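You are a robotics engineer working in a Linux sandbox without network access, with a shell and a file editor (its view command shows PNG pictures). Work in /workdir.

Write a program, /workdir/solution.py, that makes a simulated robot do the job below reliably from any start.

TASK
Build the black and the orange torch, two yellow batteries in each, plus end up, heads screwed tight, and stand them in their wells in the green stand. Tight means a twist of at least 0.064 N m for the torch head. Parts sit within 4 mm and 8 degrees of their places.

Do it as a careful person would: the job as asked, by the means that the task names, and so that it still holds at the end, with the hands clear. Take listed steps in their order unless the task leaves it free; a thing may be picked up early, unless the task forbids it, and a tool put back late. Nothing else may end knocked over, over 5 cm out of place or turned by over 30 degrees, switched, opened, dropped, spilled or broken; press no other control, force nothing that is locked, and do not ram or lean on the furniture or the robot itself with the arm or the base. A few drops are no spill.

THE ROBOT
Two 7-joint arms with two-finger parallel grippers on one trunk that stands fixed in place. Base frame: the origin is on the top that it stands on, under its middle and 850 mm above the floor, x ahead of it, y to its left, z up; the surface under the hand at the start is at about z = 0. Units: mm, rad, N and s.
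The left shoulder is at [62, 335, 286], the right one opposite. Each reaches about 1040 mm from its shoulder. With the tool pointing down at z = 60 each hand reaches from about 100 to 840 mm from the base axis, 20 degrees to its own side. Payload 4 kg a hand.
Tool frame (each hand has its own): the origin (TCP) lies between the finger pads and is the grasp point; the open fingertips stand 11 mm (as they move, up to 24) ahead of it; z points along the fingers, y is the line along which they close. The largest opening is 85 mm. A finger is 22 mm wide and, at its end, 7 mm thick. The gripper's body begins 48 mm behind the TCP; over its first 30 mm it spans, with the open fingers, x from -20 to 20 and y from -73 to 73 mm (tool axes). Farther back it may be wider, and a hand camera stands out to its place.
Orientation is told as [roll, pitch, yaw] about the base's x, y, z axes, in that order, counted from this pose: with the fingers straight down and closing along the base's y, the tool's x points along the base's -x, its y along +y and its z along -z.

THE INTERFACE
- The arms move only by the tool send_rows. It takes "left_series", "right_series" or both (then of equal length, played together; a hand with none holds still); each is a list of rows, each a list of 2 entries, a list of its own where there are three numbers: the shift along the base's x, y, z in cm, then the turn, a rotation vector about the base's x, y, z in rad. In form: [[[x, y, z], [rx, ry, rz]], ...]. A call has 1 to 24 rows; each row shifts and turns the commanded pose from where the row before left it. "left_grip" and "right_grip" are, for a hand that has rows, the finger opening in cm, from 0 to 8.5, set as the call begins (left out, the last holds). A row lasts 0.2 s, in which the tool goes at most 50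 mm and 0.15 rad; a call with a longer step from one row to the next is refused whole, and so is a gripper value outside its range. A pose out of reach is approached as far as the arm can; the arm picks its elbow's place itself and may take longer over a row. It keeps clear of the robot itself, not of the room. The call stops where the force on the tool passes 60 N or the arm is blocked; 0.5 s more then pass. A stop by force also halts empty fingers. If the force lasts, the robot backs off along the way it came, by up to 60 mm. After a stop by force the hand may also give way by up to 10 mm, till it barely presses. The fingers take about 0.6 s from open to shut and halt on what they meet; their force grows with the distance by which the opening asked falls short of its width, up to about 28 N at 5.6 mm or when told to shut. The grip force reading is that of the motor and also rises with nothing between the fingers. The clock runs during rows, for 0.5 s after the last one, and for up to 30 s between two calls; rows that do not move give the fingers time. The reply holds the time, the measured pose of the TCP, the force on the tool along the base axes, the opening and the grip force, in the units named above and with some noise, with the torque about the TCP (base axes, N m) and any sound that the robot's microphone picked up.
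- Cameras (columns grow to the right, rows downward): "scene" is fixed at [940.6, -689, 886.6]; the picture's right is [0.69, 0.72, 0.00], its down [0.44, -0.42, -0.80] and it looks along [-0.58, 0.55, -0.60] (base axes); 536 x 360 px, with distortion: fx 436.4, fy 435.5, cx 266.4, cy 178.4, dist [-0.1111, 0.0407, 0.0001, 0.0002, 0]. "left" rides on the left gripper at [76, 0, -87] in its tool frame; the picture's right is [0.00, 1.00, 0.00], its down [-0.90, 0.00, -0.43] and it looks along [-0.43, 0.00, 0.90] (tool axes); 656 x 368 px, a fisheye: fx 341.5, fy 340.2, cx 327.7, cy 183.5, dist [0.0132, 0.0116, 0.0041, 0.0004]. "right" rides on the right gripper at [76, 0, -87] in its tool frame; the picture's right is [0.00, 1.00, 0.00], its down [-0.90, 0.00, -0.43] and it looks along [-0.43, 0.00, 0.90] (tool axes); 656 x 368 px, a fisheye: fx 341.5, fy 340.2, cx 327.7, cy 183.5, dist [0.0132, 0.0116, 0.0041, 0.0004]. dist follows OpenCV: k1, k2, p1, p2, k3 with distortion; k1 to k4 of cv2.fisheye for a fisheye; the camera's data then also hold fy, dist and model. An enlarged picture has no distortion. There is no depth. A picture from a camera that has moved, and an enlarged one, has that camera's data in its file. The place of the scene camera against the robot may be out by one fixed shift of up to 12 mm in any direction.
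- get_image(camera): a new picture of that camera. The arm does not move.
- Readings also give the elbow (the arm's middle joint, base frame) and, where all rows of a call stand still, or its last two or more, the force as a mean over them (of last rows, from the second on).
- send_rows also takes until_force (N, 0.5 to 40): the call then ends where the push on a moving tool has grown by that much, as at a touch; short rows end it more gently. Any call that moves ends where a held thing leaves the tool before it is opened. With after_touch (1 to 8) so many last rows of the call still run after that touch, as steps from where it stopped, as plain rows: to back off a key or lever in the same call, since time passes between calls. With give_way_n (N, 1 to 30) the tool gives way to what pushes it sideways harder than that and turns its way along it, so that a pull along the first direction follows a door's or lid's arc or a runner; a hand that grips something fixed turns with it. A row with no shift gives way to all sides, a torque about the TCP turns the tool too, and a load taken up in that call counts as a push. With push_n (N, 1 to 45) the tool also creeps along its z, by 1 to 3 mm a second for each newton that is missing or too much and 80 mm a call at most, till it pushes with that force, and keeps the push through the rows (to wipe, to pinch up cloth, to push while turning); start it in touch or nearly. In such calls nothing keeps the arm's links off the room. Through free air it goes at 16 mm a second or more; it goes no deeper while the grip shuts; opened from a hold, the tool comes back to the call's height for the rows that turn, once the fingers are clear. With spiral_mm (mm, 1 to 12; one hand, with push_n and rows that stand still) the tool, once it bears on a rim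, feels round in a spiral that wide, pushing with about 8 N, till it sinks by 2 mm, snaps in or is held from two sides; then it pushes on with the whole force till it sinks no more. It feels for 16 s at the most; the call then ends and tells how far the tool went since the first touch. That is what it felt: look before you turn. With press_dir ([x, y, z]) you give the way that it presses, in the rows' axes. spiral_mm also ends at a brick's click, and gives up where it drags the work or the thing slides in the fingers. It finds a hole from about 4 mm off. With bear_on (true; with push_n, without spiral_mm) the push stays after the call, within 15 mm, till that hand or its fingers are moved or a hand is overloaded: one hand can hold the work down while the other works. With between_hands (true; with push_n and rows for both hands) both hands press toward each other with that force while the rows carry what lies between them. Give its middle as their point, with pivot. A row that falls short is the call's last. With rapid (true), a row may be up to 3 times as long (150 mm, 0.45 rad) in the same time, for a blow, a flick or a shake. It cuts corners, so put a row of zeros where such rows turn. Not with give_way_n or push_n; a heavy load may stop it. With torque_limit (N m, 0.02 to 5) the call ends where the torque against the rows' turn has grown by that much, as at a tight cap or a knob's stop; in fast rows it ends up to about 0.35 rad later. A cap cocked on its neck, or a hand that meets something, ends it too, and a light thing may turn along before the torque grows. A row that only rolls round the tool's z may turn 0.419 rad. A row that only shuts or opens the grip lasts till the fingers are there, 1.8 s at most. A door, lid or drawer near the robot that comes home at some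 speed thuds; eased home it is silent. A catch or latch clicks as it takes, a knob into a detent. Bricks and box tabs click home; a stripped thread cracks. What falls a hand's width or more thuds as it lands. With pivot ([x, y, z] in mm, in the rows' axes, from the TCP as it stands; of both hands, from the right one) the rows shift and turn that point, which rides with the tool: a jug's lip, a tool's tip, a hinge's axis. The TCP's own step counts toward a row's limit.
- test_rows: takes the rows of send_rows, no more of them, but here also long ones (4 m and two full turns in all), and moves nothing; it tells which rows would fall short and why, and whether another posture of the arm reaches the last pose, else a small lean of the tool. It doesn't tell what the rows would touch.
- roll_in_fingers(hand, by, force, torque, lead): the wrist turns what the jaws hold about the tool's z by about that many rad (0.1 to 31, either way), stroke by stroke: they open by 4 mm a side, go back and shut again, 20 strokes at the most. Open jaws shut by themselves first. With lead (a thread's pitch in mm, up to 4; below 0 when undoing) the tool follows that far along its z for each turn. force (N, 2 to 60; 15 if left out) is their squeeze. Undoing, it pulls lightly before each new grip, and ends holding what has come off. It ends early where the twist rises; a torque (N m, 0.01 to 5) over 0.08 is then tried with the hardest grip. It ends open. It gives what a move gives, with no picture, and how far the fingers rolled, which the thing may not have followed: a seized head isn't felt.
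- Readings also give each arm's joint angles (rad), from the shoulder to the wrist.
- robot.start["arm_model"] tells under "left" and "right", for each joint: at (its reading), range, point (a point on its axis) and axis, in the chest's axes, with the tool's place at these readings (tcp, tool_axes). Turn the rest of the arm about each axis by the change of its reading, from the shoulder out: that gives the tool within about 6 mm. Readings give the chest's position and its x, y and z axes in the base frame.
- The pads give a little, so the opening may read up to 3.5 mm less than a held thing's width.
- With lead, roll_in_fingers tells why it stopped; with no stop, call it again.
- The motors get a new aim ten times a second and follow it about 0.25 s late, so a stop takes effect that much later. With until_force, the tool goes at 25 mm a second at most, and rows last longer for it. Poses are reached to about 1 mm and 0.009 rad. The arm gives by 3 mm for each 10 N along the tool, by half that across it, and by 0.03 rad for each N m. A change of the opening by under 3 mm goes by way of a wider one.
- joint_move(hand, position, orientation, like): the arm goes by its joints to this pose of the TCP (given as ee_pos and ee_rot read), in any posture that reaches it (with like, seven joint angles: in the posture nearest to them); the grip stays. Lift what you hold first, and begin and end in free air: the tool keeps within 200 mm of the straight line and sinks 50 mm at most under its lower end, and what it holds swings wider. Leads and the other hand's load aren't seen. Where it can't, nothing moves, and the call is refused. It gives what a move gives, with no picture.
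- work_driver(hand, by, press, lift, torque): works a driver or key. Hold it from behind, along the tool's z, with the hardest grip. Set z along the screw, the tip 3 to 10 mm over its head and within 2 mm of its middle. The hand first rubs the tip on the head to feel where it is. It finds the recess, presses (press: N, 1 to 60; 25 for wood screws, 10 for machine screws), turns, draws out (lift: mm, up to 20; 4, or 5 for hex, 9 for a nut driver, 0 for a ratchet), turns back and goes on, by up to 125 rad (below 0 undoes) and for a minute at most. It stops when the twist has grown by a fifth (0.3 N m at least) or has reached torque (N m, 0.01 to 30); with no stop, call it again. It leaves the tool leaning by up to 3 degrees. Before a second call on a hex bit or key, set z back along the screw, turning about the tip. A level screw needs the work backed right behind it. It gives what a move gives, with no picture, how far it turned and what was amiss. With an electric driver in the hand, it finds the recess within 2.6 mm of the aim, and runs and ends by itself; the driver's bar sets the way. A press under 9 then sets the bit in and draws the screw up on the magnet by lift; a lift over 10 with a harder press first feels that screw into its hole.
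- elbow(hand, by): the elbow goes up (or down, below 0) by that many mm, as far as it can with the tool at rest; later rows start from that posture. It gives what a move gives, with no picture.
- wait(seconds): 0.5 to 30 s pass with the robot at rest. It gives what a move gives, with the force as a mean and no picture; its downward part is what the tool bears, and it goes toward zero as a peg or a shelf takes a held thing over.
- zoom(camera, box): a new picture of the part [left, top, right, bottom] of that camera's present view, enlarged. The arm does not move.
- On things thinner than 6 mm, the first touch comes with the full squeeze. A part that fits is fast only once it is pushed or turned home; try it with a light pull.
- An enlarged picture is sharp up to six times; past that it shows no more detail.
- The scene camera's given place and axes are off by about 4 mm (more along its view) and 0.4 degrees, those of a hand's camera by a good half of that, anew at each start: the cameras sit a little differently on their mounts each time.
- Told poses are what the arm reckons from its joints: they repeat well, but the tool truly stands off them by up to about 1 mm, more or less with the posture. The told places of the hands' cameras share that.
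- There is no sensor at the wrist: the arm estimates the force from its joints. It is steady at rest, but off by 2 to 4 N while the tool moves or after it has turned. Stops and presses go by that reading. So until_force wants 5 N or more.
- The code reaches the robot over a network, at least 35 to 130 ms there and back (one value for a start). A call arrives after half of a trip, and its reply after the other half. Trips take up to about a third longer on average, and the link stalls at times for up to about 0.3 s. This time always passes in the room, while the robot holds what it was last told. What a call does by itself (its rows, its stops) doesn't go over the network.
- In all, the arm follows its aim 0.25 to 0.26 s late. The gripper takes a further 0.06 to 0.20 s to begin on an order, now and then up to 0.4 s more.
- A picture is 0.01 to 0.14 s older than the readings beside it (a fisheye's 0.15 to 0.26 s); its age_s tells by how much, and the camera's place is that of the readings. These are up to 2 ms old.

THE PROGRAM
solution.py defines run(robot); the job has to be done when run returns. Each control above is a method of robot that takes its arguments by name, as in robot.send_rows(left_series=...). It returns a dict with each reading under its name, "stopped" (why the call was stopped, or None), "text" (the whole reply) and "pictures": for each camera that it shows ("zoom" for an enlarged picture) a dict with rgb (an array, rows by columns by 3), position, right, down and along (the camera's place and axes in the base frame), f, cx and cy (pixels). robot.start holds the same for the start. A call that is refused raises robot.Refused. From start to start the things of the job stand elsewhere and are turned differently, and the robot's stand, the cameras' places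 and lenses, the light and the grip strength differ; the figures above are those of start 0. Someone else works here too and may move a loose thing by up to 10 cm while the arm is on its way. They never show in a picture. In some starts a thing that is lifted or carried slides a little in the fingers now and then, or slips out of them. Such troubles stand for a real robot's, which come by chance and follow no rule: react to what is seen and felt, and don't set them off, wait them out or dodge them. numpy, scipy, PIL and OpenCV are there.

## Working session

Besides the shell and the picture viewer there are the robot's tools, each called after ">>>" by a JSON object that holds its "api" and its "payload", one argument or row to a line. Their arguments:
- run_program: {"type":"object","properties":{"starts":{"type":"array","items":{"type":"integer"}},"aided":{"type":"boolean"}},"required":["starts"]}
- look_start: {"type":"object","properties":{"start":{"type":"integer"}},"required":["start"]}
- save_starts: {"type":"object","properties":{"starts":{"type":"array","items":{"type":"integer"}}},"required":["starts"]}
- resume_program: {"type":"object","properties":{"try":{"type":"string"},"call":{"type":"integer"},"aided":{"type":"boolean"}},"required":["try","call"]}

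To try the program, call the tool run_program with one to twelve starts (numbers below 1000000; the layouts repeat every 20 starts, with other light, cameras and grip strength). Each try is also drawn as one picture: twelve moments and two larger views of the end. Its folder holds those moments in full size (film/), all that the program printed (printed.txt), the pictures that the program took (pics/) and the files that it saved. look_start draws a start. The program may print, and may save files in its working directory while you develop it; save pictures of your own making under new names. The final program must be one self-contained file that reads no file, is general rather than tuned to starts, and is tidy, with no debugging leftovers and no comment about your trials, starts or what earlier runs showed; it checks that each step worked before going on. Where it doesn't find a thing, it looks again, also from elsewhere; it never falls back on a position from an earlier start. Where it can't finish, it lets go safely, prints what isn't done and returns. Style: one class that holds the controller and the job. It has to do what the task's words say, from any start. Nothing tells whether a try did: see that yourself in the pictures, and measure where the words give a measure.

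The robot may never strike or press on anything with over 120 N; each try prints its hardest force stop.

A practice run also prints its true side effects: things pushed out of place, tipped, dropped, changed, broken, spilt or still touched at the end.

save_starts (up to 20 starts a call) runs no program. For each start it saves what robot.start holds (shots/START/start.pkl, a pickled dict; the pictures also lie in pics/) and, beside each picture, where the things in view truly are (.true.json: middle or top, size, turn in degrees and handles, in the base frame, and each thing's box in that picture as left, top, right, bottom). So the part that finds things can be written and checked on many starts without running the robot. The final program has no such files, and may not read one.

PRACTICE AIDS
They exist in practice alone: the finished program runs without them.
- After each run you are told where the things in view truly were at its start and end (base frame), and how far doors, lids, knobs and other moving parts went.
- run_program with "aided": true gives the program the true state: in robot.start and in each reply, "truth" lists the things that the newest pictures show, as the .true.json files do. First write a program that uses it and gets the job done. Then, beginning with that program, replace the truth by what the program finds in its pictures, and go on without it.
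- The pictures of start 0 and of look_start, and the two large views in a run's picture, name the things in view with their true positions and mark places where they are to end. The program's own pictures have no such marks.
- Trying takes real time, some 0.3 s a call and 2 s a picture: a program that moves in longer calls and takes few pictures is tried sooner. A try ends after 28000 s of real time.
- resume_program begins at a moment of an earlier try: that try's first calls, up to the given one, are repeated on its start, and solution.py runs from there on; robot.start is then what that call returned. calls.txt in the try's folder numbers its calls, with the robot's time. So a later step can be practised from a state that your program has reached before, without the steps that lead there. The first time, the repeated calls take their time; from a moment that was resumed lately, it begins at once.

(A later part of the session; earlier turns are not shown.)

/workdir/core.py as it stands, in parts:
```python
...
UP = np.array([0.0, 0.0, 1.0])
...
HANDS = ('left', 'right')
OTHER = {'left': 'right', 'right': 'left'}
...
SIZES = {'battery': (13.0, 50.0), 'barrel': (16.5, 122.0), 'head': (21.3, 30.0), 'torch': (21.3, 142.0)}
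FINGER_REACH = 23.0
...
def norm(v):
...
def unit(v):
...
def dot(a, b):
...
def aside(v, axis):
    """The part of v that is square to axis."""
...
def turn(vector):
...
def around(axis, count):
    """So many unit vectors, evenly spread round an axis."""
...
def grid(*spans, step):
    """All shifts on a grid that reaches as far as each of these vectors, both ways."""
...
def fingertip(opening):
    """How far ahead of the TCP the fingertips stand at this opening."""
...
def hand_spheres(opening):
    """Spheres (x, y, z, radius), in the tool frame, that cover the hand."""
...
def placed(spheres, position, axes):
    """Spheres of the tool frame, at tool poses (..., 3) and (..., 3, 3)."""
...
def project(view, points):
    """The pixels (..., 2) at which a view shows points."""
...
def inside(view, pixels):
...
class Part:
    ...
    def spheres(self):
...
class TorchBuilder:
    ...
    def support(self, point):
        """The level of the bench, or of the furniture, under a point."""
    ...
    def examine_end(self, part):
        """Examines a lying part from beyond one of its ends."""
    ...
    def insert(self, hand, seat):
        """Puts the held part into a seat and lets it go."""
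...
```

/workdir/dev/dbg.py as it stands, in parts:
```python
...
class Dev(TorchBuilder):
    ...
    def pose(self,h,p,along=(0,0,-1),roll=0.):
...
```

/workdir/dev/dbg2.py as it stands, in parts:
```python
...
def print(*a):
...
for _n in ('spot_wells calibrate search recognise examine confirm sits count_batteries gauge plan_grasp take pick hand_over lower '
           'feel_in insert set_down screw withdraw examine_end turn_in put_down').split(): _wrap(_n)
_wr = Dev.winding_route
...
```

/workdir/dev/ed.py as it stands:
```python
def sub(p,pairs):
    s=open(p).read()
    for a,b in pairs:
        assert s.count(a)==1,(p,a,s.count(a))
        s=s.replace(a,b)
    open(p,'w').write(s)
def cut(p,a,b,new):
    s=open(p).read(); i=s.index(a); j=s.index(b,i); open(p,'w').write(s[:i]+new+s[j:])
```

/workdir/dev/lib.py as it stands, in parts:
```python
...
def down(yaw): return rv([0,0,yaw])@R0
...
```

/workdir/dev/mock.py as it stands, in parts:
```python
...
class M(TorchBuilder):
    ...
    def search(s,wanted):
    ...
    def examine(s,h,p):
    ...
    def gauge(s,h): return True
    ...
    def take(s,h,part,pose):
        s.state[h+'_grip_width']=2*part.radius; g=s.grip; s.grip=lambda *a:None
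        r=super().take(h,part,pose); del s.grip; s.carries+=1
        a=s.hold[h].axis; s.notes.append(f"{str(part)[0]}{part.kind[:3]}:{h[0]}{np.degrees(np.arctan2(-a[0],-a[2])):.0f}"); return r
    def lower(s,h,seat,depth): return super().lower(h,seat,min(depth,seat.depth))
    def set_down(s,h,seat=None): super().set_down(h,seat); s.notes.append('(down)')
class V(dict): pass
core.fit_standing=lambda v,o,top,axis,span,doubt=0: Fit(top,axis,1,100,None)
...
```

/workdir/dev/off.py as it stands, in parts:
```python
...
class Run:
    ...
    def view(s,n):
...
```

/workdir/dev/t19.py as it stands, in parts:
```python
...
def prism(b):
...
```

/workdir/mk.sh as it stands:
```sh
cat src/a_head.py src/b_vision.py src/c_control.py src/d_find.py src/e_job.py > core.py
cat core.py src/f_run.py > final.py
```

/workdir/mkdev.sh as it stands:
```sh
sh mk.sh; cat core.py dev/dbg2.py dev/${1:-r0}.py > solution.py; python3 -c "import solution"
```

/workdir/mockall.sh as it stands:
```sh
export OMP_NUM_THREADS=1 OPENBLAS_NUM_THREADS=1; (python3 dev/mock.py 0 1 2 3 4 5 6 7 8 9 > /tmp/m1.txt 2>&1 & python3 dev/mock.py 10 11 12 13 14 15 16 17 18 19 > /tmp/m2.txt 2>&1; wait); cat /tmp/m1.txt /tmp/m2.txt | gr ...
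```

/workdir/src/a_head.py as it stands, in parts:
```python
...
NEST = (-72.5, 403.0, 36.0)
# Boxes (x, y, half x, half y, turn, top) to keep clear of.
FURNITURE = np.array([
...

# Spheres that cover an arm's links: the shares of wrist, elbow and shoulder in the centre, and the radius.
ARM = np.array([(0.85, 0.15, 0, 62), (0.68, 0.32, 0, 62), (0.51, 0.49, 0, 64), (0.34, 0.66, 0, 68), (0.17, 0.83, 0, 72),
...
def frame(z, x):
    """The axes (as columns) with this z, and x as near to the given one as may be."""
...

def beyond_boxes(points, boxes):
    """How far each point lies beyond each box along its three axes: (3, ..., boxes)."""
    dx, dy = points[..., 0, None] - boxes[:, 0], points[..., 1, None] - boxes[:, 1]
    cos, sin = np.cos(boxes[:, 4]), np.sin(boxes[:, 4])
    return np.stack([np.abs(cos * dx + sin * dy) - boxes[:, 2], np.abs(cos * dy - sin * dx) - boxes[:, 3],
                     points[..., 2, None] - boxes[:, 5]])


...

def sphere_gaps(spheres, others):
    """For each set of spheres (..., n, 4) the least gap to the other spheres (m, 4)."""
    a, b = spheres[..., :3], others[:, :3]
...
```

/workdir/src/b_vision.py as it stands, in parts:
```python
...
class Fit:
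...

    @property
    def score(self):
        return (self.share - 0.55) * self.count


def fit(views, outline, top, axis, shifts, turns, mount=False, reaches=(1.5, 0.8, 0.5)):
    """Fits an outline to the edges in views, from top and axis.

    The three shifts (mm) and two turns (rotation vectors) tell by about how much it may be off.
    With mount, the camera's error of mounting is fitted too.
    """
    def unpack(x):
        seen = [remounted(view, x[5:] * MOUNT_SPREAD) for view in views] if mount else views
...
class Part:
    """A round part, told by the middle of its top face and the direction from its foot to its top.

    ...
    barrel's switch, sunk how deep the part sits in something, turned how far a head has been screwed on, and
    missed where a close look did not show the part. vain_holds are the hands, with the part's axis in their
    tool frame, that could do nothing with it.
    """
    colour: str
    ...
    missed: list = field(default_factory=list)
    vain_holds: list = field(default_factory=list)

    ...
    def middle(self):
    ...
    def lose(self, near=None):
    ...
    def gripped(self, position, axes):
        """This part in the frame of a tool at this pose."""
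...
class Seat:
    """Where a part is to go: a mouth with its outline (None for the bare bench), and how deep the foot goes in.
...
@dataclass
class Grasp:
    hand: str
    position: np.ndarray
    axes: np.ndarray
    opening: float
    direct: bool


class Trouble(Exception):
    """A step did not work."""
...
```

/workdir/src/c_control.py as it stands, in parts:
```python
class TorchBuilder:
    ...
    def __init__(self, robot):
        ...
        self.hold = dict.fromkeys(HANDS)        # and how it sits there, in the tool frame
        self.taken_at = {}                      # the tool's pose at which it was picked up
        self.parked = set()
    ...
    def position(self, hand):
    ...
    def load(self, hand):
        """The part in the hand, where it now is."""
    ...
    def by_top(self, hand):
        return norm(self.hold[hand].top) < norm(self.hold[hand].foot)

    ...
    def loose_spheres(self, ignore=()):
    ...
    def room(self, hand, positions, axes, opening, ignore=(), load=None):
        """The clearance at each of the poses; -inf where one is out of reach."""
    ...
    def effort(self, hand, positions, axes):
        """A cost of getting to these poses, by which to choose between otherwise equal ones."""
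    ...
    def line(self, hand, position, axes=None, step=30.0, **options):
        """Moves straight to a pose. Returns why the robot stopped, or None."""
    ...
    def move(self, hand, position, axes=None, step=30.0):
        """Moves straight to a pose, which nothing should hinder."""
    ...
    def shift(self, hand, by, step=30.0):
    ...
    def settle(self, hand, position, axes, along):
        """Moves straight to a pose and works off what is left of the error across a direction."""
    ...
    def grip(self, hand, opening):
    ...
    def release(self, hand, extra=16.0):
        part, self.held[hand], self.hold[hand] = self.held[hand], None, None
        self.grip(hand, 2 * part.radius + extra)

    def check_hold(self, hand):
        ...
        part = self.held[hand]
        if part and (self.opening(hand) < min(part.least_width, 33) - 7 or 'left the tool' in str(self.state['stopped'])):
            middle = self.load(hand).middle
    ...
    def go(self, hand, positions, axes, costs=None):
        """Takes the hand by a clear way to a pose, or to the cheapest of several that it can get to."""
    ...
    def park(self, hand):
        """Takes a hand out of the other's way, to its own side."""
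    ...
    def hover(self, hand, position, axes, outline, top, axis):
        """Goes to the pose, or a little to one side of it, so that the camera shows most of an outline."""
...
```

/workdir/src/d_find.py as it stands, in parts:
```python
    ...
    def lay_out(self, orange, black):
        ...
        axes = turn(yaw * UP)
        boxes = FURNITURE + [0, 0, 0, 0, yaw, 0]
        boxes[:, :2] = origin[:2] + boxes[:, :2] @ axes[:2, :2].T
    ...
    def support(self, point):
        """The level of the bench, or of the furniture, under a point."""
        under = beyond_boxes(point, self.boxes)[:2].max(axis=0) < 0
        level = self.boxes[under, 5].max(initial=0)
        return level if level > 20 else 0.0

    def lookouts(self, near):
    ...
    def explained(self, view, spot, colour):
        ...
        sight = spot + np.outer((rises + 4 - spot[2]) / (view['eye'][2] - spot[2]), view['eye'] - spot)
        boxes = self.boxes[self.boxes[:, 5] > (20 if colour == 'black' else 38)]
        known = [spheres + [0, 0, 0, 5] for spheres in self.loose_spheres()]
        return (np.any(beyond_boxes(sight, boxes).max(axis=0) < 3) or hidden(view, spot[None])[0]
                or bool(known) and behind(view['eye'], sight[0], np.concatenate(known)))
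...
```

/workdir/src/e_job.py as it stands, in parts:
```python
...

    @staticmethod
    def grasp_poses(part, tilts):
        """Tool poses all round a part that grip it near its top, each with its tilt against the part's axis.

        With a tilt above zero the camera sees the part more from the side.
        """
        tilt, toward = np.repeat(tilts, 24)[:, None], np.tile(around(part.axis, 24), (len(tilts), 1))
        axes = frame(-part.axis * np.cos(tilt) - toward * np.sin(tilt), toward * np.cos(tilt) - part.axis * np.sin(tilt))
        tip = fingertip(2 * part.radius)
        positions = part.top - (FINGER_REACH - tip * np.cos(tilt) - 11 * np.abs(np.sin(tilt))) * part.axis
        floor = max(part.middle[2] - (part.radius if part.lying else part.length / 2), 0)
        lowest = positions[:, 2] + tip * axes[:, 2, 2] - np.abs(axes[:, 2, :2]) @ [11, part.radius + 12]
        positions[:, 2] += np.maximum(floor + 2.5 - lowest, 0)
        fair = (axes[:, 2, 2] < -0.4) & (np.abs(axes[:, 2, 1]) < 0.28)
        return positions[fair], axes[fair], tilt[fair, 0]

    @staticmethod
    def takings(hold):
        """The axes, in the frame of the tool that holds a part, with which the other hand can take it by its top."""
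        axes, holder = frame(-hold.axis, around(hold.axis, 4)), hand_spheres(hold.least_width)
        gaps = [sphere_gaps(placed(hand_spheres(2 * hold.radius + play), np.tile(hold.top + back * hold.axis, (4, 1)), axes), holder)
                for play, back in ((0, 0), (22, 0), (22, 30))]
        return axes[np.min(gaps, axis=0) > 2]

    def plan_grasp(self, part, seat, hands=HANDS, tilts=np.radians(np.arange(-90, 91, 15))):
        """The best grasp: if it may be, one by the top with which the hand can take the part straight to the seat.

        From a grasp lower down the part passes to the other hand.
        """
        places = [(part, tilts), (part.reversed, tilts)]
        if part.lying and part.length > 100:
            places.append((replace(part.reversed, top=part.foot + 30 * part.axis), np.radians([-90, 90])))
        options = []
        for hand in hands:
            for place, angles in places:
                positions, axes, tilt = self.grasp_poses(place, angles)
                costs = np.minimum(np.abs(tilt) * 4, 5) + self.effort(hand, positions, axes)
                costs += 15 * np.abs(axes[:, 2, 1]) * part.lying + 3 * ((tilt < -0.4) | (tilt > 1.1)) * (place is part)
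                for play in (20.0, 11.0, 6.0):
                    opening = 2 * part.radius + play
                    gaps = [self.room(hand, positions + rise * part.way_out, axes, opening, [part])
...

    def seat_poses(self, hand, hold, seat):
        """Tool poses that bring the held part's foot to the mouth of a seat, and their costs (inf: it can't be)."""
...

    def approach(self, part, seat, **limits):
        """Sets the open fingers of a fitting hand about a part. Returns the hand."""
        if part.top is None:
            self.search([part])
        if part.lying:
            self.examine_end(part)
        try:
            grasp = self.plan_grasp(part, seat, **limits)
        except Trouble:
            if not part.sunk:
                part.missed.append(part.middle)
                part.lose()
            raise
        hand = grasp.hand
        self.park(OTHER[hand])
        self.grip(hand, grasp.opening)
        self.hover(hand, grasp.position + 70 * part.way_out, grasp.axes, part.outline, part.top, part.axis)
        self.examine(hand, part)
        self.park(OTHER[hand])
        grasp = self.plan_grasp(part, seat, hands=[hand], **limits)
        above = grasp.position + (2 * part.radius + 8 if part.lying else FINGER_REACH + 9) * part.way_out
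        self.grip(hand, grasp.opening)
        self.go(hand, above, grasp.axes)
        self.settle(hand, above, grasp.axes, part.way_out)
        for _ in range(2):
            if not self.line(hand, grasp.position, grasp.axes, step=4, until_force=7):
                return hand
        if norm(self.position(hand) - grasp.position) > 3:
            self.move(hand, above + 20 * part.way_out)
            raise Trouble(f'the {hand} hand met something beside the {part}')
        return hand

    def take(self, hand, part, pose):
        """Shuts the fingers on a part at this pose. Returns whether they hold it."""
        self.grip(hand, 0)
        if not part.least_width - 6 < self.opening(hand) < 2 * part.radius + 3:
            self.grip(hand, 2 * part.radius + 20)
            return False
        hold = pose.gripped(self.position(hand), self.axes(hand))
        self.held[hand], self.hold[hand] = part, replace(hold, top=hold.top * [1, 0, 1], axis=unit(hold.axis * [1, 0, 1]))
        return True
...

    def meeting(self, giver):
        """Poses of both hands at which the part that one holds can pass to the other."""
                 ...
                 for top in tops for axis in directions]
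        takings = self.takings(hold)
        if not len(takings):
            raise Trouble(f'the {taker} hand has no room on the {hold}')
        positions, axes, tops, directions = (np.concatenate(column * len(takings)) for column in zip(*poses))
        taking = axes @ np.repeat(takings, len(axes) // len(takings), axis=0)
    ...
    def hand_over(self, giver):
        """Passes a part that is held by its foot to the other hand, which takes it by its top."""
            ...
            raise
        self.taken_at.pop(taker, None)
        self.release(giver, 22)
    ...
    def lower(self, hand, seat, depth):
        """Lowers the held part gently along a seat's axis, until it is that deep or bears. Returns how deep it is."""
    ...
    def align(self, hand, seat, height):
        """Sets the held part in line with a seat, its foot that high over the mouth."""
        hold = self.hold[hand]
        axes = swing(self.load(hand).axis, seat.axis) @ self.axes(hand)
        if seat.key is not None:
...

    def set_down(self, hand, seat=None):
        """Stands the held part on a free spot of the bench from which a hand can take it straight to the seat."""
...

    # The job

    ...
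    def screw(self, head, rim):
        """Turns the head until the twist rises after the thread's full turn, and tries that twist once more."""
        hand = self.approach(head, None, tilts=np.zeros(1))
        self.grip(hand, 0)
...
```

View /workdir/v/m.png

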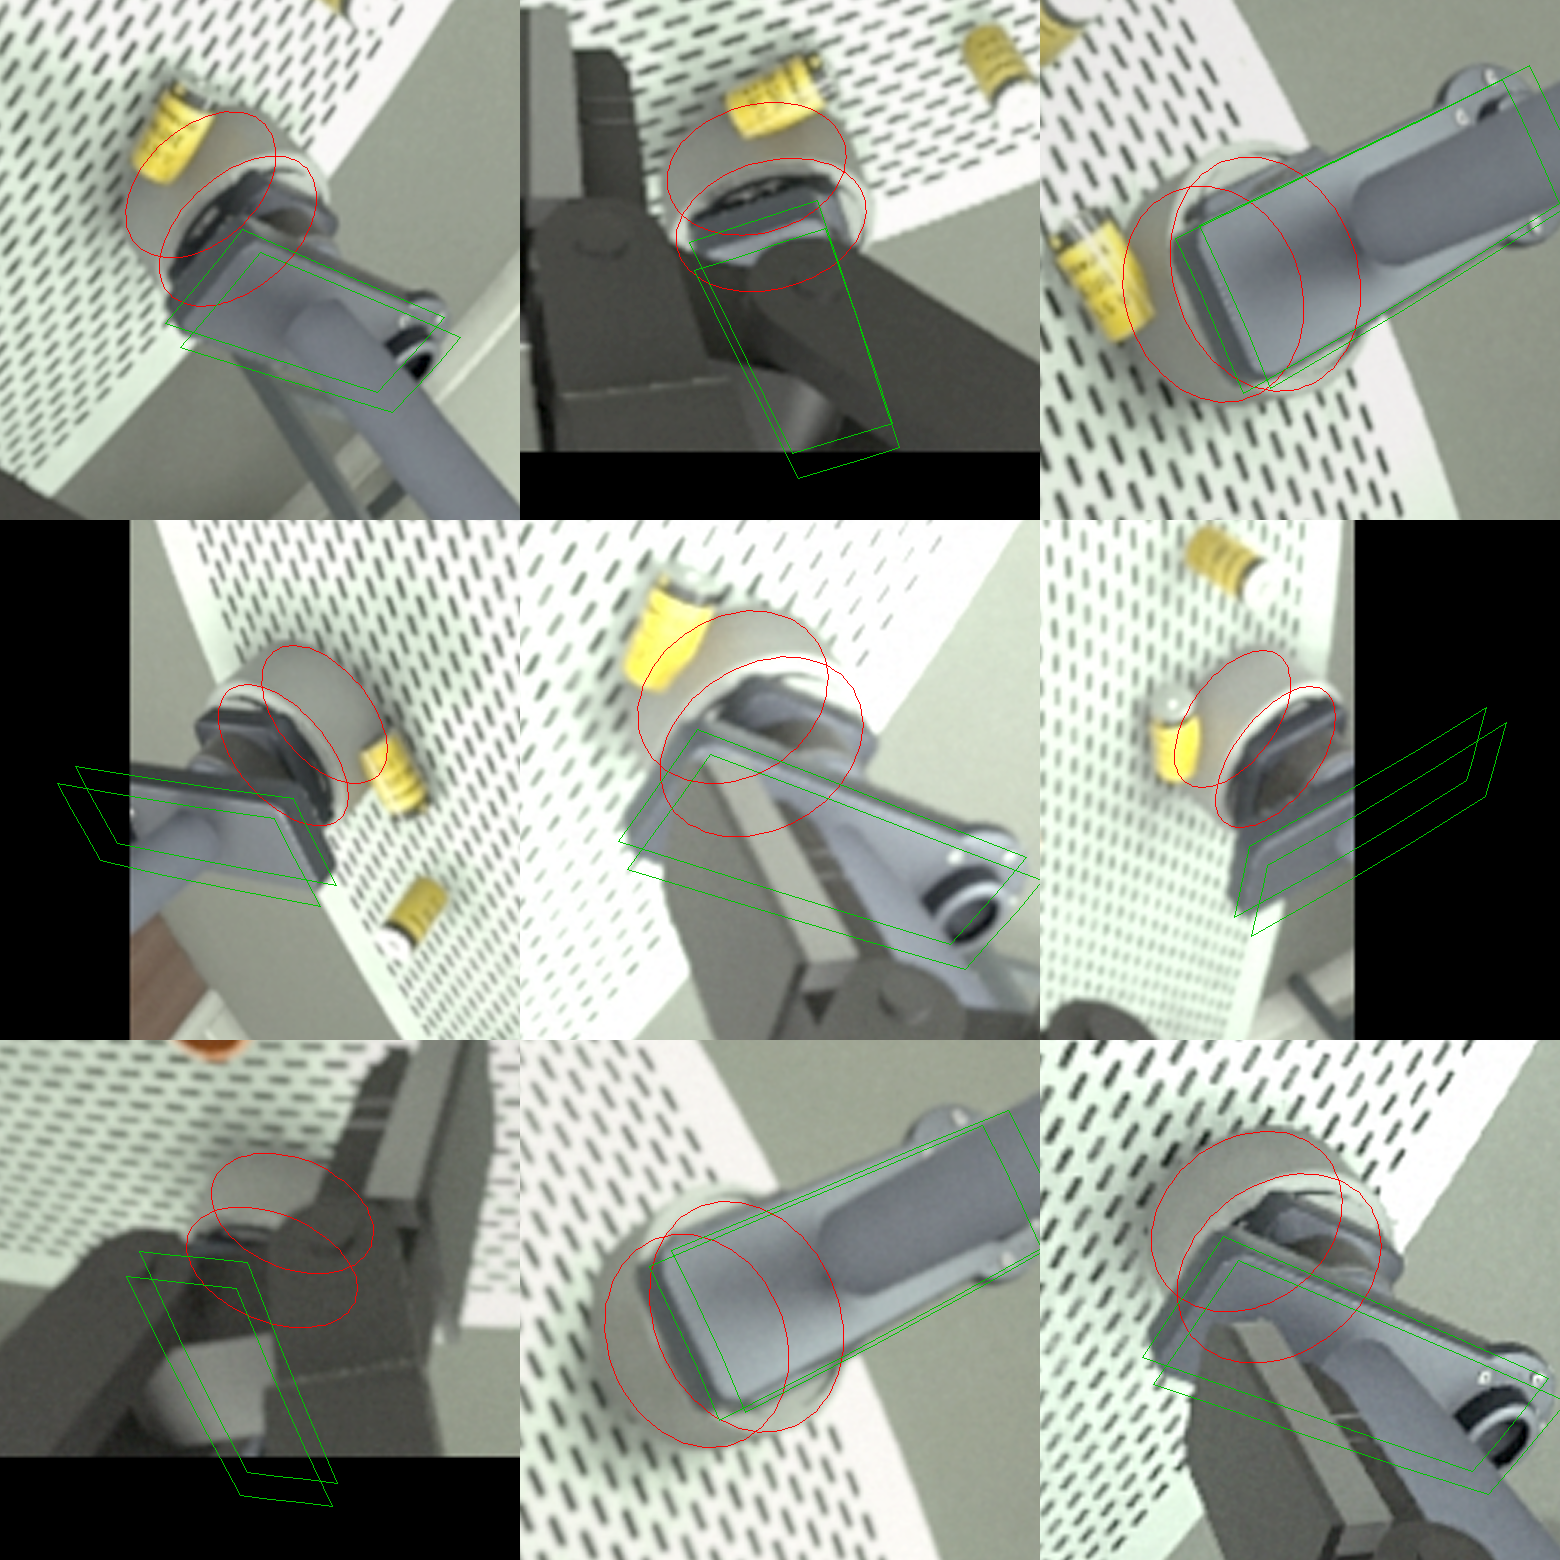

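```bash
cd /workdir && python3 - <<'E'
import sys; sys.path.insert(0,'dev')
from ed import sub,cut
cut('src/a_head.py',"# Boxes (x, y, half x","# Spheres that cover an arm's links","""# Boxes (x, y, half x, half y, turn, rounding, bottom, top) to keep clear of.
FURNITURE = np.array([
    (0, 0, 31, 77, 0, 0, 0, 40),            # green stand
    (-72, 450, 55, 110, 0, 0, 0, 36),       # fixture plate
    (-115, 471, 16, 38, 0.75, 0, 0, 75),    # its sensor
    (-64, 508, 12, 14, 0, 22, 0, 150),      # tube, with its leads
    (-56, 494, 2, 4, 0, 22, 0, 208),
    (-15, 228, 83, 44, -0.84, 0, 0, 36),    # second fixture
    (-88, 251, 15, 24, 0.75, 0, 0, 58),
    (-40, 268, 14, 14, 0, 0, 0, 80),
    (44, 178, 14, 14, 0, 0, 0, 80),
    (176, 202, 48, 85, 0, 0, 0, 21),        # bulb fixture
    (178, 196, 36, 52, 0, 0, 0, 58),
    (137, 170, 26, 38, 0, 0, 0, 310),
    (87, 128, 23, 23, 0, 0, 0, 452),        # lamp post
    (87, 128, 31, 30, 0, 0, 0, 250),
    (105, -114, 37, 133, 0, 0, 0, 40),      # rack and its torches
    (105, -147, 0, 65, 0, 24, 0, 151),
    (-150, -44, 81, 58, 0, 0, 0, 15),       # tray and its batteries
    (-150, -47, 67, 44, 0, 0, 0, 55),
    (-35, -194, 22, 86, 0, 0, 0, 40),       # spare bulbs
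    (-180, -194, 52, 66, 0, 0, 0, 55),      # battery tester
    (-150, -440, 65, 55, 0, 0, 0, 70),      # meters and supply
    (110, -380, 75, 80, 0, 0, 0, 80),
    (20, 1010, 100, 120, 0, 0, 0, 150),
    (-160, 560, 35, 290, 0, 0, 0, 1),       # cables
    (55, 385, 25, 20, 0, 0, 0, 1),
], float)

# The robot's own mast and arm mounts, as such boxes in the base frame.
MAST = np.array([(0, 0, 0, 0, 0, 51, 0, 42), (0, 0, 28, 28, 0, 11, 42, 62), (0, 0, 0, 0, 0, 30, 62, 86),
                 (-16, 0, 90, 26, 0, 0, 86, 115), (-5, 0, 25, 20, 0, 0, 86, 250), (-45, 0, 30, 20, 0, 0, 86, 480),
                 (-95, 0, 40, 20, 0, 0, 86, 900)], float)
MOUNTS = np.array([(60, 330, 0, 0, 0, 50, 0, 330), (60, -330, 0, 0, 0, 50, 0, 330)], float)

""")
cut('src/a_head.py',"def beyond_boxes(","def sphere_gaps(",'''def beyond(*offsets):
    """The distance to a box from a point that lies so far beyond it along each of its axes; below 0 inside."""
    return np.sqrt(np.sum(np.maximum(offsets, 0) ** 2, axis=0)) + np.minimum(np.max(offsets, axis=0), 0)


def beside_boxes(points, boxes):
    """How far each point is from each box, seen from above: (..., boxes)."""
    dx, dy = points[..., 0, None] - boxes[:, 0], points[..., 1, None] - boxes[:, 1]
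    cos, sin = np.cos(boxes[:, 4]), np.sin(boxes[:, 4])
    return beyond(np.abs(cos * dx + sin * dy) - boxes[:, 2], np.abs(cos * dy - sin * dx) - boxes[:, 3]) - boxes[:, 5]


def box_distances(points, boxes):
    """How far each point is from the nearest of the boxes."""
    levels = points[..., 2, None]
    return beyond(beside_boxes(points, boxes), np.maximum(levels - boxes[:, 7], boxes[:, 6] - levels)).min(axis=-1)


def box_gaps(spheres, boxes):
    """For each set of spheres (..., n, 4) the least gap to the boxes."""
    return (box_distances(spheres, boxes) - spheres[..., 3]).min(axis=-1)


''')
sub('src/d_find.py',[("FURNITURE + [0, 0, 0, 0, yaw, 0]","FURNITURE + [0, 0, 0, 0, yaw, 0, 0, 0]"),
("""        under = beyond_boxes(point, self.boxes)[:2].max(axis=0) < 0
        level = self.boxes[under, 5].max(initial=0)
        return level if level > 20 else 0.0
""","""        level = self.boxes[(beside_boxes(point, self.boxes) < 0) & (self.boxes[:, 6] == 0), 7].max(initial=0)
        return level if level > 20 else 0.0
"""),
("""        boxes = self.boxes[self.boxes[:, 5] > (20 if colour == 'black' else 38)]
""","""        boxes = self.boxes if colour == 'black' else self.boxes[len(MAST):]
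        boxes = boxes[boxes[:, 7] > (20 if colour == 'black' else 38)]
"""),
("np.any(beyond_boxes(sight, boxes).max(axis=0) < 3)","box_distances(sight, boxes).min() < 3")])
E
grep -n "beyond_boxes\|boxes\[" src/*.py dev/mock*.py; python3 - <<'E'
import sys; sys.path.insert(0,'/workdir/dev')
import os; os.chdir('/workdir'); os.system('sh mk.sh')
from t19 import *
a=Run('018_start62'); ims=[]
for k in (89,101,112,146): 
    v=a.view(k); im=cv2.resize(v['rgb'],None,fx=1.2,fy=1.2)
    for b in list(MOUNTS)+list(MAST):
        for z in np.linspace(b[6],b[7],4):
            ring=prism([*b[:6],z,z])[0]; cv2.polylines(im,[np.int32(project(v,ring)*1.2)],True,(255,0,0),1)
    ims.append(im)
cv2.imwrite('v/m.png',np.vstack([np.hstack(ims[:2]),np.hstack(ims[2:])])[...,::-1])
E
```

```text
src/a_head.py:200:    dx, dy = points[..., 0, None] - boxes[:, 0], points[..., 1, None] - boxes[:, 1]
src/a_head.py:201:    cos, sin = np.cos(boxes[:, 4]), np.sin(boxes[:, 4])
src/a_head.py:202:    return beyond(np.abs(cos * dx + sin * dy) - boxes[:, 2], np.abs(cos * dy - sin * dx) - boxes[:, 3]) - boxes[:, 5]
src/a_head.py:208:    return beyond(beside_boxes(points, boxes), np.maximum(levels - boxes[:, 7], boxes[:, 6] - levels)).min(axis=-1)
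src/d_find.py:39:        boxes[:, :2] = origin[:2] + boxes[:, :2] @ axes[:2, :2].T
src/d_find.py:74:        level = self.boxes[(beside_boxes(point, self.boxes) < 0) & (self.boxes[:, 6] == 0), 7].max(initial=0)
src/d_find.py:136:        boxes = self.boxes if colour == 'black' else self.boxes[len(MAST):]
src/d_find.py:137:        boxes = boxes[boxes[:, 7] > (20 if colour == 'black' else 38)]
dev/mock2.py:17:        if box_gaps(sp,np.vstack([b.boxes[b.boxes[:,5]>5],MOUNTS]))>0 and sphere_gaps(sp,np.concatenate(b.loose_spheres([p])))>0: break
```

View /workdir/v/m.png

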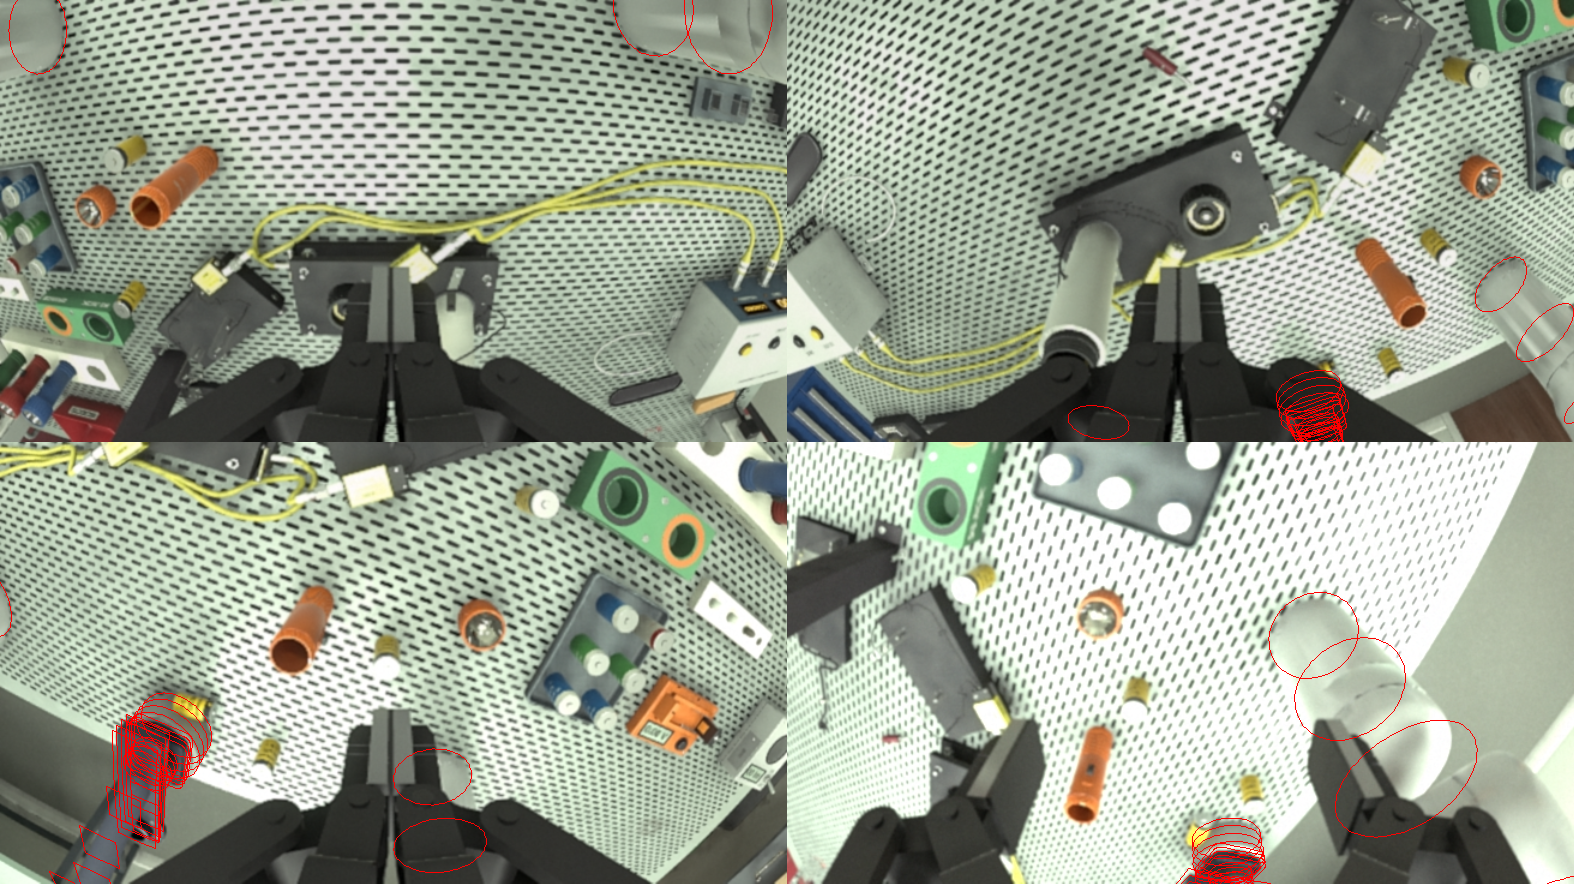

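```bash
cd /workdir && python3 - <<'E'
import sys; sys.path.insert(0,'dev')
from ed import sub,cut
sub('src/b_vision.py',[("""    missed where a close look did not show the part. vain_holds are the hands, with the part's axis in their
    tool frame, that could do nothing with it.
""","""    missed where a close look did not show the part. vain_axes are the tool's axes in grasps that came to nothing.
"""),("    vain_holds: list","    vain_axes: list"),
("""    @property
    def least_width(self):
        return 2 * SIZES['barrel' if self.kind == 'torch' else self.kind][0]
""","""    @property
    def by_ends(self):
        \"\"\"Whether this part, told in the tool frame, has its ends toward the fingers.\"\"\"
        return abs(self.axis[1]) > 0.7

    @property
    def widths(self):
        \"\"\"The least and the greatest width of this part, told in the tool frame, between the fingers.\"\"\"
        if self.by_ends:
            return self.length, self.length
        return 2 * SIZES['barrel' if self.kind == 'torch' else self.kind][0], 2 * self.radius
"""),
("""    @property
    def way_out(self):
        return self.axis if self.sunk else UP

""",""),
("""class Grasp:
    hand: str
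    position: np.ndarray
    axes: np.ndarray
""","""class Grasp:
    \"\"\"A tool pose about a part and the way out from it. From a direct one the part goes straight to its seat.\"\"\"
    hand: str
    position: np.ndarray
    axes: np.ndarray
    way_out: np.ndarray
""")])
sub('src/c_control.py',[("self.taken_at = {}                      # the tool's pose at which it was picked up","self.taken_by = {}                      # the grasp by which it was picked up"),
("        return norm(self.hold[hand].top) < norm(self.hold[hand].foot)","        hold = self.hold[hand]\n        return norm(hold.top) < norm(hold.foot) and not hold.by_ends"),
("""        part, self.held[hand], self.hold[hand] = self.held[hand], None, None
        self.grip(hand, 2 * part.radius + extra)
""","""        hold, self.held[hand], self.hold[hand] = self.hold[hand], None, None
        self.grip(hand, hold.widths[1] + extra)
"""),
("min(part.least_width, 33) - 7","min(self.hold[hand].widths[0], 33) - 7")])
cut('src/e_job.py',"    @staticmethod\n    def grasp_poses","    def seat_poses",'''    @staticmethod
    def off_floor(part, positions, axes, width):
        """The positions, raised as needed to keep the fingers off what a part rests on."""
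        floor = max(part.middle[2] - (part.radius if part.lying else part.length / 2), 0)
        lowest = positions[:, 2] + fingertip(width) * axes[:, 2, 2] - np.abs(axes[:, 2, :2]) @ [11, width / 2 + 12]
        return positions + np.outer(np.maximum(floor + 2.5 - lowest, 0), UP)

    def side_grasps(self, part, tilts):
        """Grasps all round a part near its top: positions, axes, ways out, tilts against the part's axis, and the width.

        With a tilt above zero the camera sees the part more from the side.
        """
        tilt, toward = np.repeat(tilts, 24)[:, None], np.tile(around(part.axis, 24), (len(tilts), 1))
        axes = frame(-part.axis * np.cos(tilt) - toward * np.sin(tilt), toward * np.cos(tilt) - part.axis * np.sin(tilt))
        fair = (axes[:, 2, 2] < -0.4) & (np.abs(axes[:, 2, 1]) < 0.28)
        axes, tilt, width = axes[fair], tilt[fair], 2 * part.radius
        positions = part.top - (FINGER_REACH - fingertip(width) * np.cos(tilt) - 11 * np.abs(np.sin(tilt))) * part.axis
        ways_out = 0 * positions + (part.axis if part.sunk else UP)
        return self.off_floor(part, positions, axes, width), axes, ways_out, tilt[:, 0], width

    def end_grasps(self, part):
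        """Such grasps by the two ends of a lying part, with their tilts about its axis."""
        tilt = np.radians(np.tile(np.arange(-60, 61, 15), 2))
        ways_out = turn(np.outer(tilt, part.axis)) @ UP
        axes = frame(-ways_out, np.cross(np.outer(np.repeat([-1, 1], len(tilt) // 2), part.axis), ways_out))
        positions = part.middle + (fingertip(part.length) - 8) * ways_out
        return self.off_floor(part, positions, axes, part.length), axes, ways_out, tilt, part.length

    @staticmethod
    def takings(hold):
        """The axes, in the frame of the tool that holds a part, with which the other hand can take it by its top."""
        axes, holder = frame(-hold.axis, around(hold.axis, 4)), hand_spheres(hold.widths[0])
        gaps = [sphere_gaps(placed(hand_spheres(2 * hold.radius + play), np.tile(hold.top + back * hold.axis, (4, 1)), axes), holder)
                for play, back in ((0, 0), (22, 0), (22, 30))]
        return axes[(np.min(gaps, axis=0) > 2) & (not hold.by_ends)]

    def clear_grasps(self, part, hands, tilts):
        """All grasps for which there is room, each with a cost and its tilt, the cheapest first."""
        kinds = [self.side_grasps(part, tilts), self.side_grasps(part.reversed, tilts)]
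        if part.lying and part.length > 100:
            kinds.append(self.side_grasps(replace(part.reversed, top=part.foot + 30 * part.axis), np.radians([-90, 90])))
        elif part.lying:
            kinds.append(self.end_grasps(part))
        options = []
        for hand in hands:
            for kind, (positions, axes, ways_out, tilt, width) in enumerate(kinds):
                costs = np.minimum(np.abs(tilt) * 4, 5) + self.effort(hand, positions, axes)
                costs += 15 * np.abs(axes[:, 2, 1]) * part.lying + 3 * ((tilt < -0.4) | (tilt > 1.1)) * (kind == 0)
                for vain in part.vain_axes:
                    costs += 5 * (np.abs(axes[:, :, 1] @ vain[:, 1]) > 0.9) + 5 * (np.sum(axes * vain, axis=(1, 2)) > 2.75)
                for play in (20.0, 11.0, 6.0):
                    gaps = [self.room(hand, positions + rise * ways_out, axes, width + play, [part])
                            for rise in (0, 15, max(70, part.sunk + 35))]
                    total = costs + 40 / play + np.maximum(20 - np.minimum(gaps[1], gaps[2] - 10), 0) / 4
                    total += np.clip(4 - gaps[0], 0, 4) * (not part.lying)
                    options += [(total[i], abs(tilt[i]), Grasp(hand, positions[i], axes[i], ways_out[i], width + play, kind == 0))
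                                for i in np.flatnonzero(np.min(gaps, axis=0) > 0.5)]
        return sorted(options, key=lambda option: option[0])

    def plan_grasp(self, part, seat, hands=HANDS, tilts=np.radians(np.arange(-90, 91, 15))):
        """The best grasp: if it may be, one by the top with which the hand can take the part straight to the seat.

        Next come those from which it is stood up anew or passes to the other hand, last those that only move it.
        """
        axial = replace(part, top=np.zeros(3), axis=-UP, key=None)
        onward = {hand: self.seat_poses(OTHER[hand], axial, seat)[2].min() if seat else np.inf for hand in hands}
        least, best = np.inf, None
        for cost, tilt, grasp in self.clear_grasps(part, hands, tilts):
            if cost > least:
                break
            hold = part.gripped(grasp.position, grasp.axes)
            if not grasp.direct:
                cost += 4 + min(onward[grasp.hand], 8) if len(self.takings(hold)) else 25
            elif seat:
                further = self.seat_poses(grasp.hand, hold, seat)[2].min()
                grasp.direct = bool(np.isfinite(further))
                cost += further if grasp.direct else 8 if tilt < 1.1 or part.length > 100 else 25
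            if cost < least:
                least, best = cost, grasp
        if best is None:
            raise Trouble(f'no hand can grip the {part}')
        return best

''')
cut('src/e_job.py',"    def approach(","    def meeting(",'''    def approach(self, part, seat, **limits):
        """Sets the open fingers of a fitting hand about a part. Returns the grasp."""
        if part.top is None:
            self.search([part])
        if part.lying:
            self.examine_end(part)
        try:
            grasp = self.plan_grasp(part, seat, **limits)
        except Trouble:
            if not part.sunk:
                part.missed.append(part.middle)
                part.lose()
            raise
        hand = grasp.hand
        self.park(OTHER[hand])
        self.grip(hand, grasp.opening)
        try:
            self.hover(hand, grasp.position + 70 * grasp.way_out, grasp.axes, part.outline, part.top, part.axis)
            self.examine(hand, part)
            self.park(OTHER[hand])
            grasp = self.plan_grasp(part, seat, hands=[hand], **limits)
            above = grasp.position + (2 * part.radius + 8 if part.lying else FINGER_REACH + 9) * grasp.way_out
            self.grip(hand, grasp.opening)
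            self.go(hand, above, grasp.axes)
            self.settle(hand, above, grasp.axes, grasp.way_out)
            stopped = all(self.line(hand, grasp.position, grasp.axes, step=4, until_force=7) for _ in range(2))
            if stopped and norm(self.position(hand) - grasp.position) > 3:
                self.move(hand, above + 20 * grasp.way_out)
                raise Trouble(f'the {hand} hand met something beside the {part}')
        except Trouble:
            part.vain_axes += [grasp.axes] * (part.top is not None)
            raise
        return grasp

    def take(self, hand, part, pose):
        """Shuts the fingers on a part at this pose. Returns whether they hold it."""
        opening = self.opening(hand)
        self.grip(hand, 0)
        hold = pose.gripped(self.position(hand), self.axes(hand))
        if not hold.widths[0] - 6 < self.opening(hand) < hold.widths[1] + 3:
            self.grip(hand, opening)
            return False
        if not hold.by_ends:
            hold.top, hold.axis = hold.top * [1, 0, 1], unit(hold.axis * [1, 0, 1])
        self.held[hand], self.hold[hand] = part, hold
        return True

    def pick(self, part, seat):
        grasp = self.approach(part, seat)
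        hand, self.taken_by[grasp.hand] = grasp.hand, grasp
        held = self.take(hand, part, part)
        self.shift(hand, (part.sunk + 35) * grasp.way_out, step=12)
        if not held:
            raise Trouble(f'the {hand} hand missed the {part}')
        if part.lying and not self.hold[hand].by_ends:
            self.gauge(hand)

''')
cut('src/e_job.py',"    def set_down(","    # The job",'''    def free_spots(self, hand, seat, room):
        """The spots of the bench that have that much room round them, the handiest first."""
        spots = grid([240, 0, 0], [0, 330, 0], step=30) + [330, 30, 0]
        probes = np.column_stack([spots, np.zeros(len(spots))])[:, None]
        free = np.minimum(box_gaps(probes, np.vstack([self.boxes, MOUNTS])), sphere_gaps(probes, np.concatenate(self.loose_spheres())))
        away = sum(norm(aside(spots - place, UP)) for place in [self.position(hand)] + ([seat.top] if seat else []))
        order = np.argsort(away / 8 - np.minimum(free, room + 35))
        return spots[order[free[order] > room]]

    def set_down(self, hand, seat):
        """Stands the held part on a free spot of the bench from which a hand can take it straight to the seat."""
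        part = self.held[hand]
        for spot in self.free_spots(hand, seat, 40)[:80]:
            place = Seat(None, spot, UP, 0.0, True)
            positions, axes, costs = self.seat_poses(hand, self.hold[hand], place)
            standing = Part(part.colour, part.kind, spot + part.length * UP)
            try:
                if np.isfinite(costs).any() and (not seat or self.plan_grasp(standing, seat).direct):
                    break
            except Trouble:
                continue
        else:
            raise Trouble(f'there is no room to stand the {part} up')
        self.park(OTHER[hand])
        self.go(hand, positions + 38 * UP, axes, costs + self.effort(hand, positions, axes))
        self.align(hand, place, 8 if self.gauge(hand) else 26)
        self.lower(hand, place, 4)
        standing = self.load(hand)
        part.top, part.axis, part.key, part.sunk = standing.foot * [1, 1, 0] + part.length * UP, UP, standing.key, 0.0
        self.release(hand, 20)
        self.shift(hand, 45 * UP, step=20)

    def lay_down(self, hand, seat):
        """Puts the held part on a free spot of the bench, to rest there as it did where it was picked up."""
        part, grasp = self.held[hand], self.taken_by[hand]
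        spots = self.free_spots(hand, seat, 20 + part.length / 2)[:10]
        middles = np.repeat(spots, 12, axis=0) + (part.middle[2] - self.support(part.middle)) * UP
        turns = turn(np.outer(np.arange(len(middles)) * np.pi / 6, UP))
        positions, axes = middles + turns @ (grasp.position - part.middle), turns @ grasp.axes
        costs = self.effort(hand, positions, axes) + np.arange(len(middles)) / 100
        costs[self.room(hand, positions + 10 * UP, axes, grasp.opening) < 8] = np.inf
        self.park(OTHER[hand])
        best = self.go(hand, positions + 30 * UP, axes, costs)
        self.line(hand, positions[best] - UP, axes[best], step=2, until_force=5)
        part.top, part.axis, part.key = middles[best] + turns[best] @ (part.top - part.middle), turns[best] @ part.axis, None
        part.vain_axes.append(axes[best])
        self.release(hand, 14)
        self.shift(hand, 45 * UP, step=20)

    def put_down(self, hand, seat=None):
        """Stands the held part on the bench or, if the hand can't, lays it down."""
        part = self.held[hand]
        try:
            if self.by_top(hand):
                return self.set_down(hand, seat)
        except Trouble as trouble:
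            if not self.held[hand] or hand not in self.taken_by or part.sunk:
                raise
            print(trouble)
        self.lay_down(hand, seat)

    def can_insert(self, hand, seat):
        """Whether the hand can put what it holds into the seat; a barrel's switch has to show for that."""
        hold = self.hold[hand]
        blind = seat.key is not None and hold.key is None and dot(unit(self.camera[hand]['eye'] - hold.top), hold.axis) < 0.25
        return self.by_top(hand) and not blind and np.isfinite(self.seat_poses(hand, hold, seat)[2]).any()

    def bring(self, part, seat, seated):
        """Takes a part to a seat, turning it over or regripping it as needed, until seated() sees it there."""
        tries, in_doubt = 0, False
        for _ in range(30):
            hand = self.holder(part)
            try:
                if hand is None and in_doubt:
                    in_doubt = False
                    if seated():
                        return
                elif hand is None:
                    tries = 0
                    self.pick(part, seat)
                elif tries < 2 and self.can_insert(hand, seat):
                    tries, in_doubt = tries + 1, True
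                    self.insert(hand, seat)
                elif tries < 2 and not self.by_top(hand) and len(self.takings(self.hold[hand])):
                    tries += 1
                    self.hand_over(hand)
                    tries = 0
                else:
                    in_doubt = False
                    self.put_down(hand, seat)
            except Missing:
                raise
            except Trouble as trouble:
                print(trouble)
        raise Trouble(f'the {part} could not be put into the {seat.outline}')

''')
sub('src/e_job.py',[("""        takings = self.takings(hold)
        if not len(takings):
            raise Trouble(f'the {taker} hand has no room on the {hold}')
""","""        takings = self.takings(hold)
"""),("self.taken_at.pop(taker, None)","self.taken_by.pop(taker, None)"),
("hand = self.approach(head, None, tilts=np.zeros(1))","hand = self.approach(head, None, tilts=np.zeros(1)).hand")])
sub('dev/mock2.py',[("b.boxes[:,5]>5","b.boxes[:,7]>5")])
sub('dev/mock.py',[("s.state[h+'_grip_width']=2*part.radius;","s.state[h+'_grip_width']=pose.gripped(s.position(h),s.axes(h)).widths[1];"),
("    def set_down(s,h,seat=None): super().set_down(h,seat); s.notes.append('(down)')","    def set_down(s,h,seat=None): super().set_down(h,seat); s.notes.append('(down)')\n    def lay_down(s,h,seat=None): e=s.hold[h].by_ends; super().lay_down(h,seat); s.notes.append('(lay ends)' if e else '(lay)')")])
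sub('dev/dbg2.py',[("turn_in put_down'","turn_in put_down lay_down'")])
E
grep -n "way_out\b" src/*.py | grep "part\." ; grep -n "least_width\|taken_at\|vain_holds" src/*.py; sh mk.sh; time sh mockall.sh
```

```text
src/e_job.py:114:            self.hover(hand, grasp.position + 70 * grasp.way_out, grasp.axes, part.outline, part.top, part.axis)
src/e_job.py:118:            above = grasp.position + (2 * part.radius + 8 if part.lying else FINGER_REACH + 9) * grasp.way_out
src/e_job.py:148:        self.shift(hand, (part.sunk + 35) * grasp.way_out, step=12)
      1 0 (0, 0) sim 425 calls 196 cpu 5 10 ybat:l-0 ybat:l15 bhea:l-165 bhea:r-0 btor:r15 obar:r15 ybat:r15 ybat:l-0 ohea:l-0 otor:l-15
      1 1 (50, -100) sim 417 calls 192 cpu 5 10 ybat:l15 ybat:l-0 bhea:l-165 bhea:r-0 btor:r-0 obar:r-0 ybat:r15 ybat:l-0 ohea:l-0 otor:r-0
      1 2 (50, -150) sim 421 calls 194 cpu 5 10 ybat:l-0 ybat:l-0 bhea:l-165 bhea:r0 btor:r-0 obar:r-0 ybat:r15 ybat:l-15 ohea:l-0 otor:r-0
      1 3 (0, 0) sim 405 calls 186 cpu 4 10 ybat:l15 ybat:l15 bhea:l-165 bhea:r-0 btor:r15 obar:r-15 ybat:r15 ybat:r30 ohea:r15 otor:r15
      1 4 (50, -50) sim 420 calls 194 cpu 5 10 ybat:l15 ybat:l-0 bhea:l-165 bhea:r0 btor:r15 obar:r15 ybat:l-0 ybat:l-0 ohea:l-0 otor:l30
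      1 5 (0, 0) sim 414 calls 190 cpu 5 10 ybat:l15 ybat:l-0 bhea:l-165 bhea:r0 btor:r15 obar:l-0 ybat:l-0 ybat:l-15 ohea:l15 otor:l15
      1 6 (0, 0) sim 410 calls 189 cpu 4 10 ybat:l-0 ybat:l-0 bhea:l-165 bhea:r0 btor:r15 obar:r-15 ybat:r15 ybat:r30 ohea:r15 otor:r15
      1 7 (50, -100) sim 398 calls 185 cpu 4 10 ybat:l15 ybat:l-0 bhea:l-165 bhea:r-0 btor:r-0 obar:r45 ybat:r15 ybat:r15 ohea:r15 otor:r-0
      1 8 (0, 0) sim 403 calls 187 cpu 5 10 ybat:r-15 ybat:r-15 bhea:r-165 bhea:l0 btor:l-0 obar:l-0 ybat:l15 ybat:l15 ohea:l-0 otor:l-15
      1 9 (0, 100) sim 414 calls 191 cpu 5 10 ybat:l15 ybat:l-0 bhea:r-165 bhea:l0 btor:l-0 obar:l-0 ybat:l30 ybat:l-0 ohea:l15 otor:l-0
      1 10 (50, 50) sim 421 calls 194 cpu 5 10 ybat:l-0 ybat:r15 bhea:r-165 bhea:l0 btor:l0 obar:l-0 ybat:l15 ybat:l-0 ohea:l-0 otor:l15
      1 11 (0, 0) sim 408 calls 188 cpu 4 10 ybat:l15 ybat:l15 bhea:l-165 bhea:r0 btor:r15 obar:r15 ybat:r-15 ybat:r15 ohea:r15 otor:r15
      1 12 (50, -50) sim 428 calls 196 cpu 5 10 ybat:l-0 ybat:l15 bhea:l-165 bhea:r0 btor:r15 obar:r15 ybat:r15 ybat:l-0 ohea:l-0 otor:l30
      1 13 (50, -50) sim 422 calls 196 cpu 4 10 ybat:r15 ybat:r15 bhea:r-165 bhea:l-0 btor:l-15 obar:l-0 ybat:l-0 ybat:l-0 ohea:l-0 otor:l30
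      1 14 (0, -50) sim 407 calls 189 cpu 4 10 ybat:l15 ybat:l-0 bhea:l-165 bhea:r0 btor:r-0 obar:r-15 ybat:l-0 ybat:l-0 ohea:l-0 otor:l-15
      1 15 (50, 0) sim 401 calls 186 cpu 5 10 ybat:l-0 ybat:l-0 bhea:r-165 bhea:l0 btor:l0 obar:l-0 ybat:l-0 ybat:l15 ohea:l-0 otor:l-15
      1 16 (50, -100) sim 419 calls 192 cpu 5 10 ybat:l-0 ybat:l-0 bhea:l-165 bhea:r-0 btor:r0 obar:r15 ybat:r15 ybat:l-0 ohea:l-0 otor:r-0
      1 17 (50, -100) sim 410 calls 188 cpu 5 10 ybat:l15 ybat:l-0 bhea:l-165 bhea:r0 btor:r0 obar:r-0 ybat:r15 ybat:r15 ohea:l-0 otor:r-0
      1 18 (50, -50) sim 415 calls 193 cpu 5 10 ybat:l-0 ybat:l-0 bhea:l-165 bhea:r0 btor:r15 obar:r-15 ybat:r15 ybat:l-0 ohea:l-0 otor:l30
      1 19 (0, 0) sim 410 calls 188 cpu 4 10 ybat:l-0 ybat:l-0 bhea:l-165 bhea:r-0 btor:r15 obar:r30 ybat:r15 ybat:r30 ohea:r15 otor:r15
real	0m47.997s
user	1m23.470s
sys	0m10.215s
```

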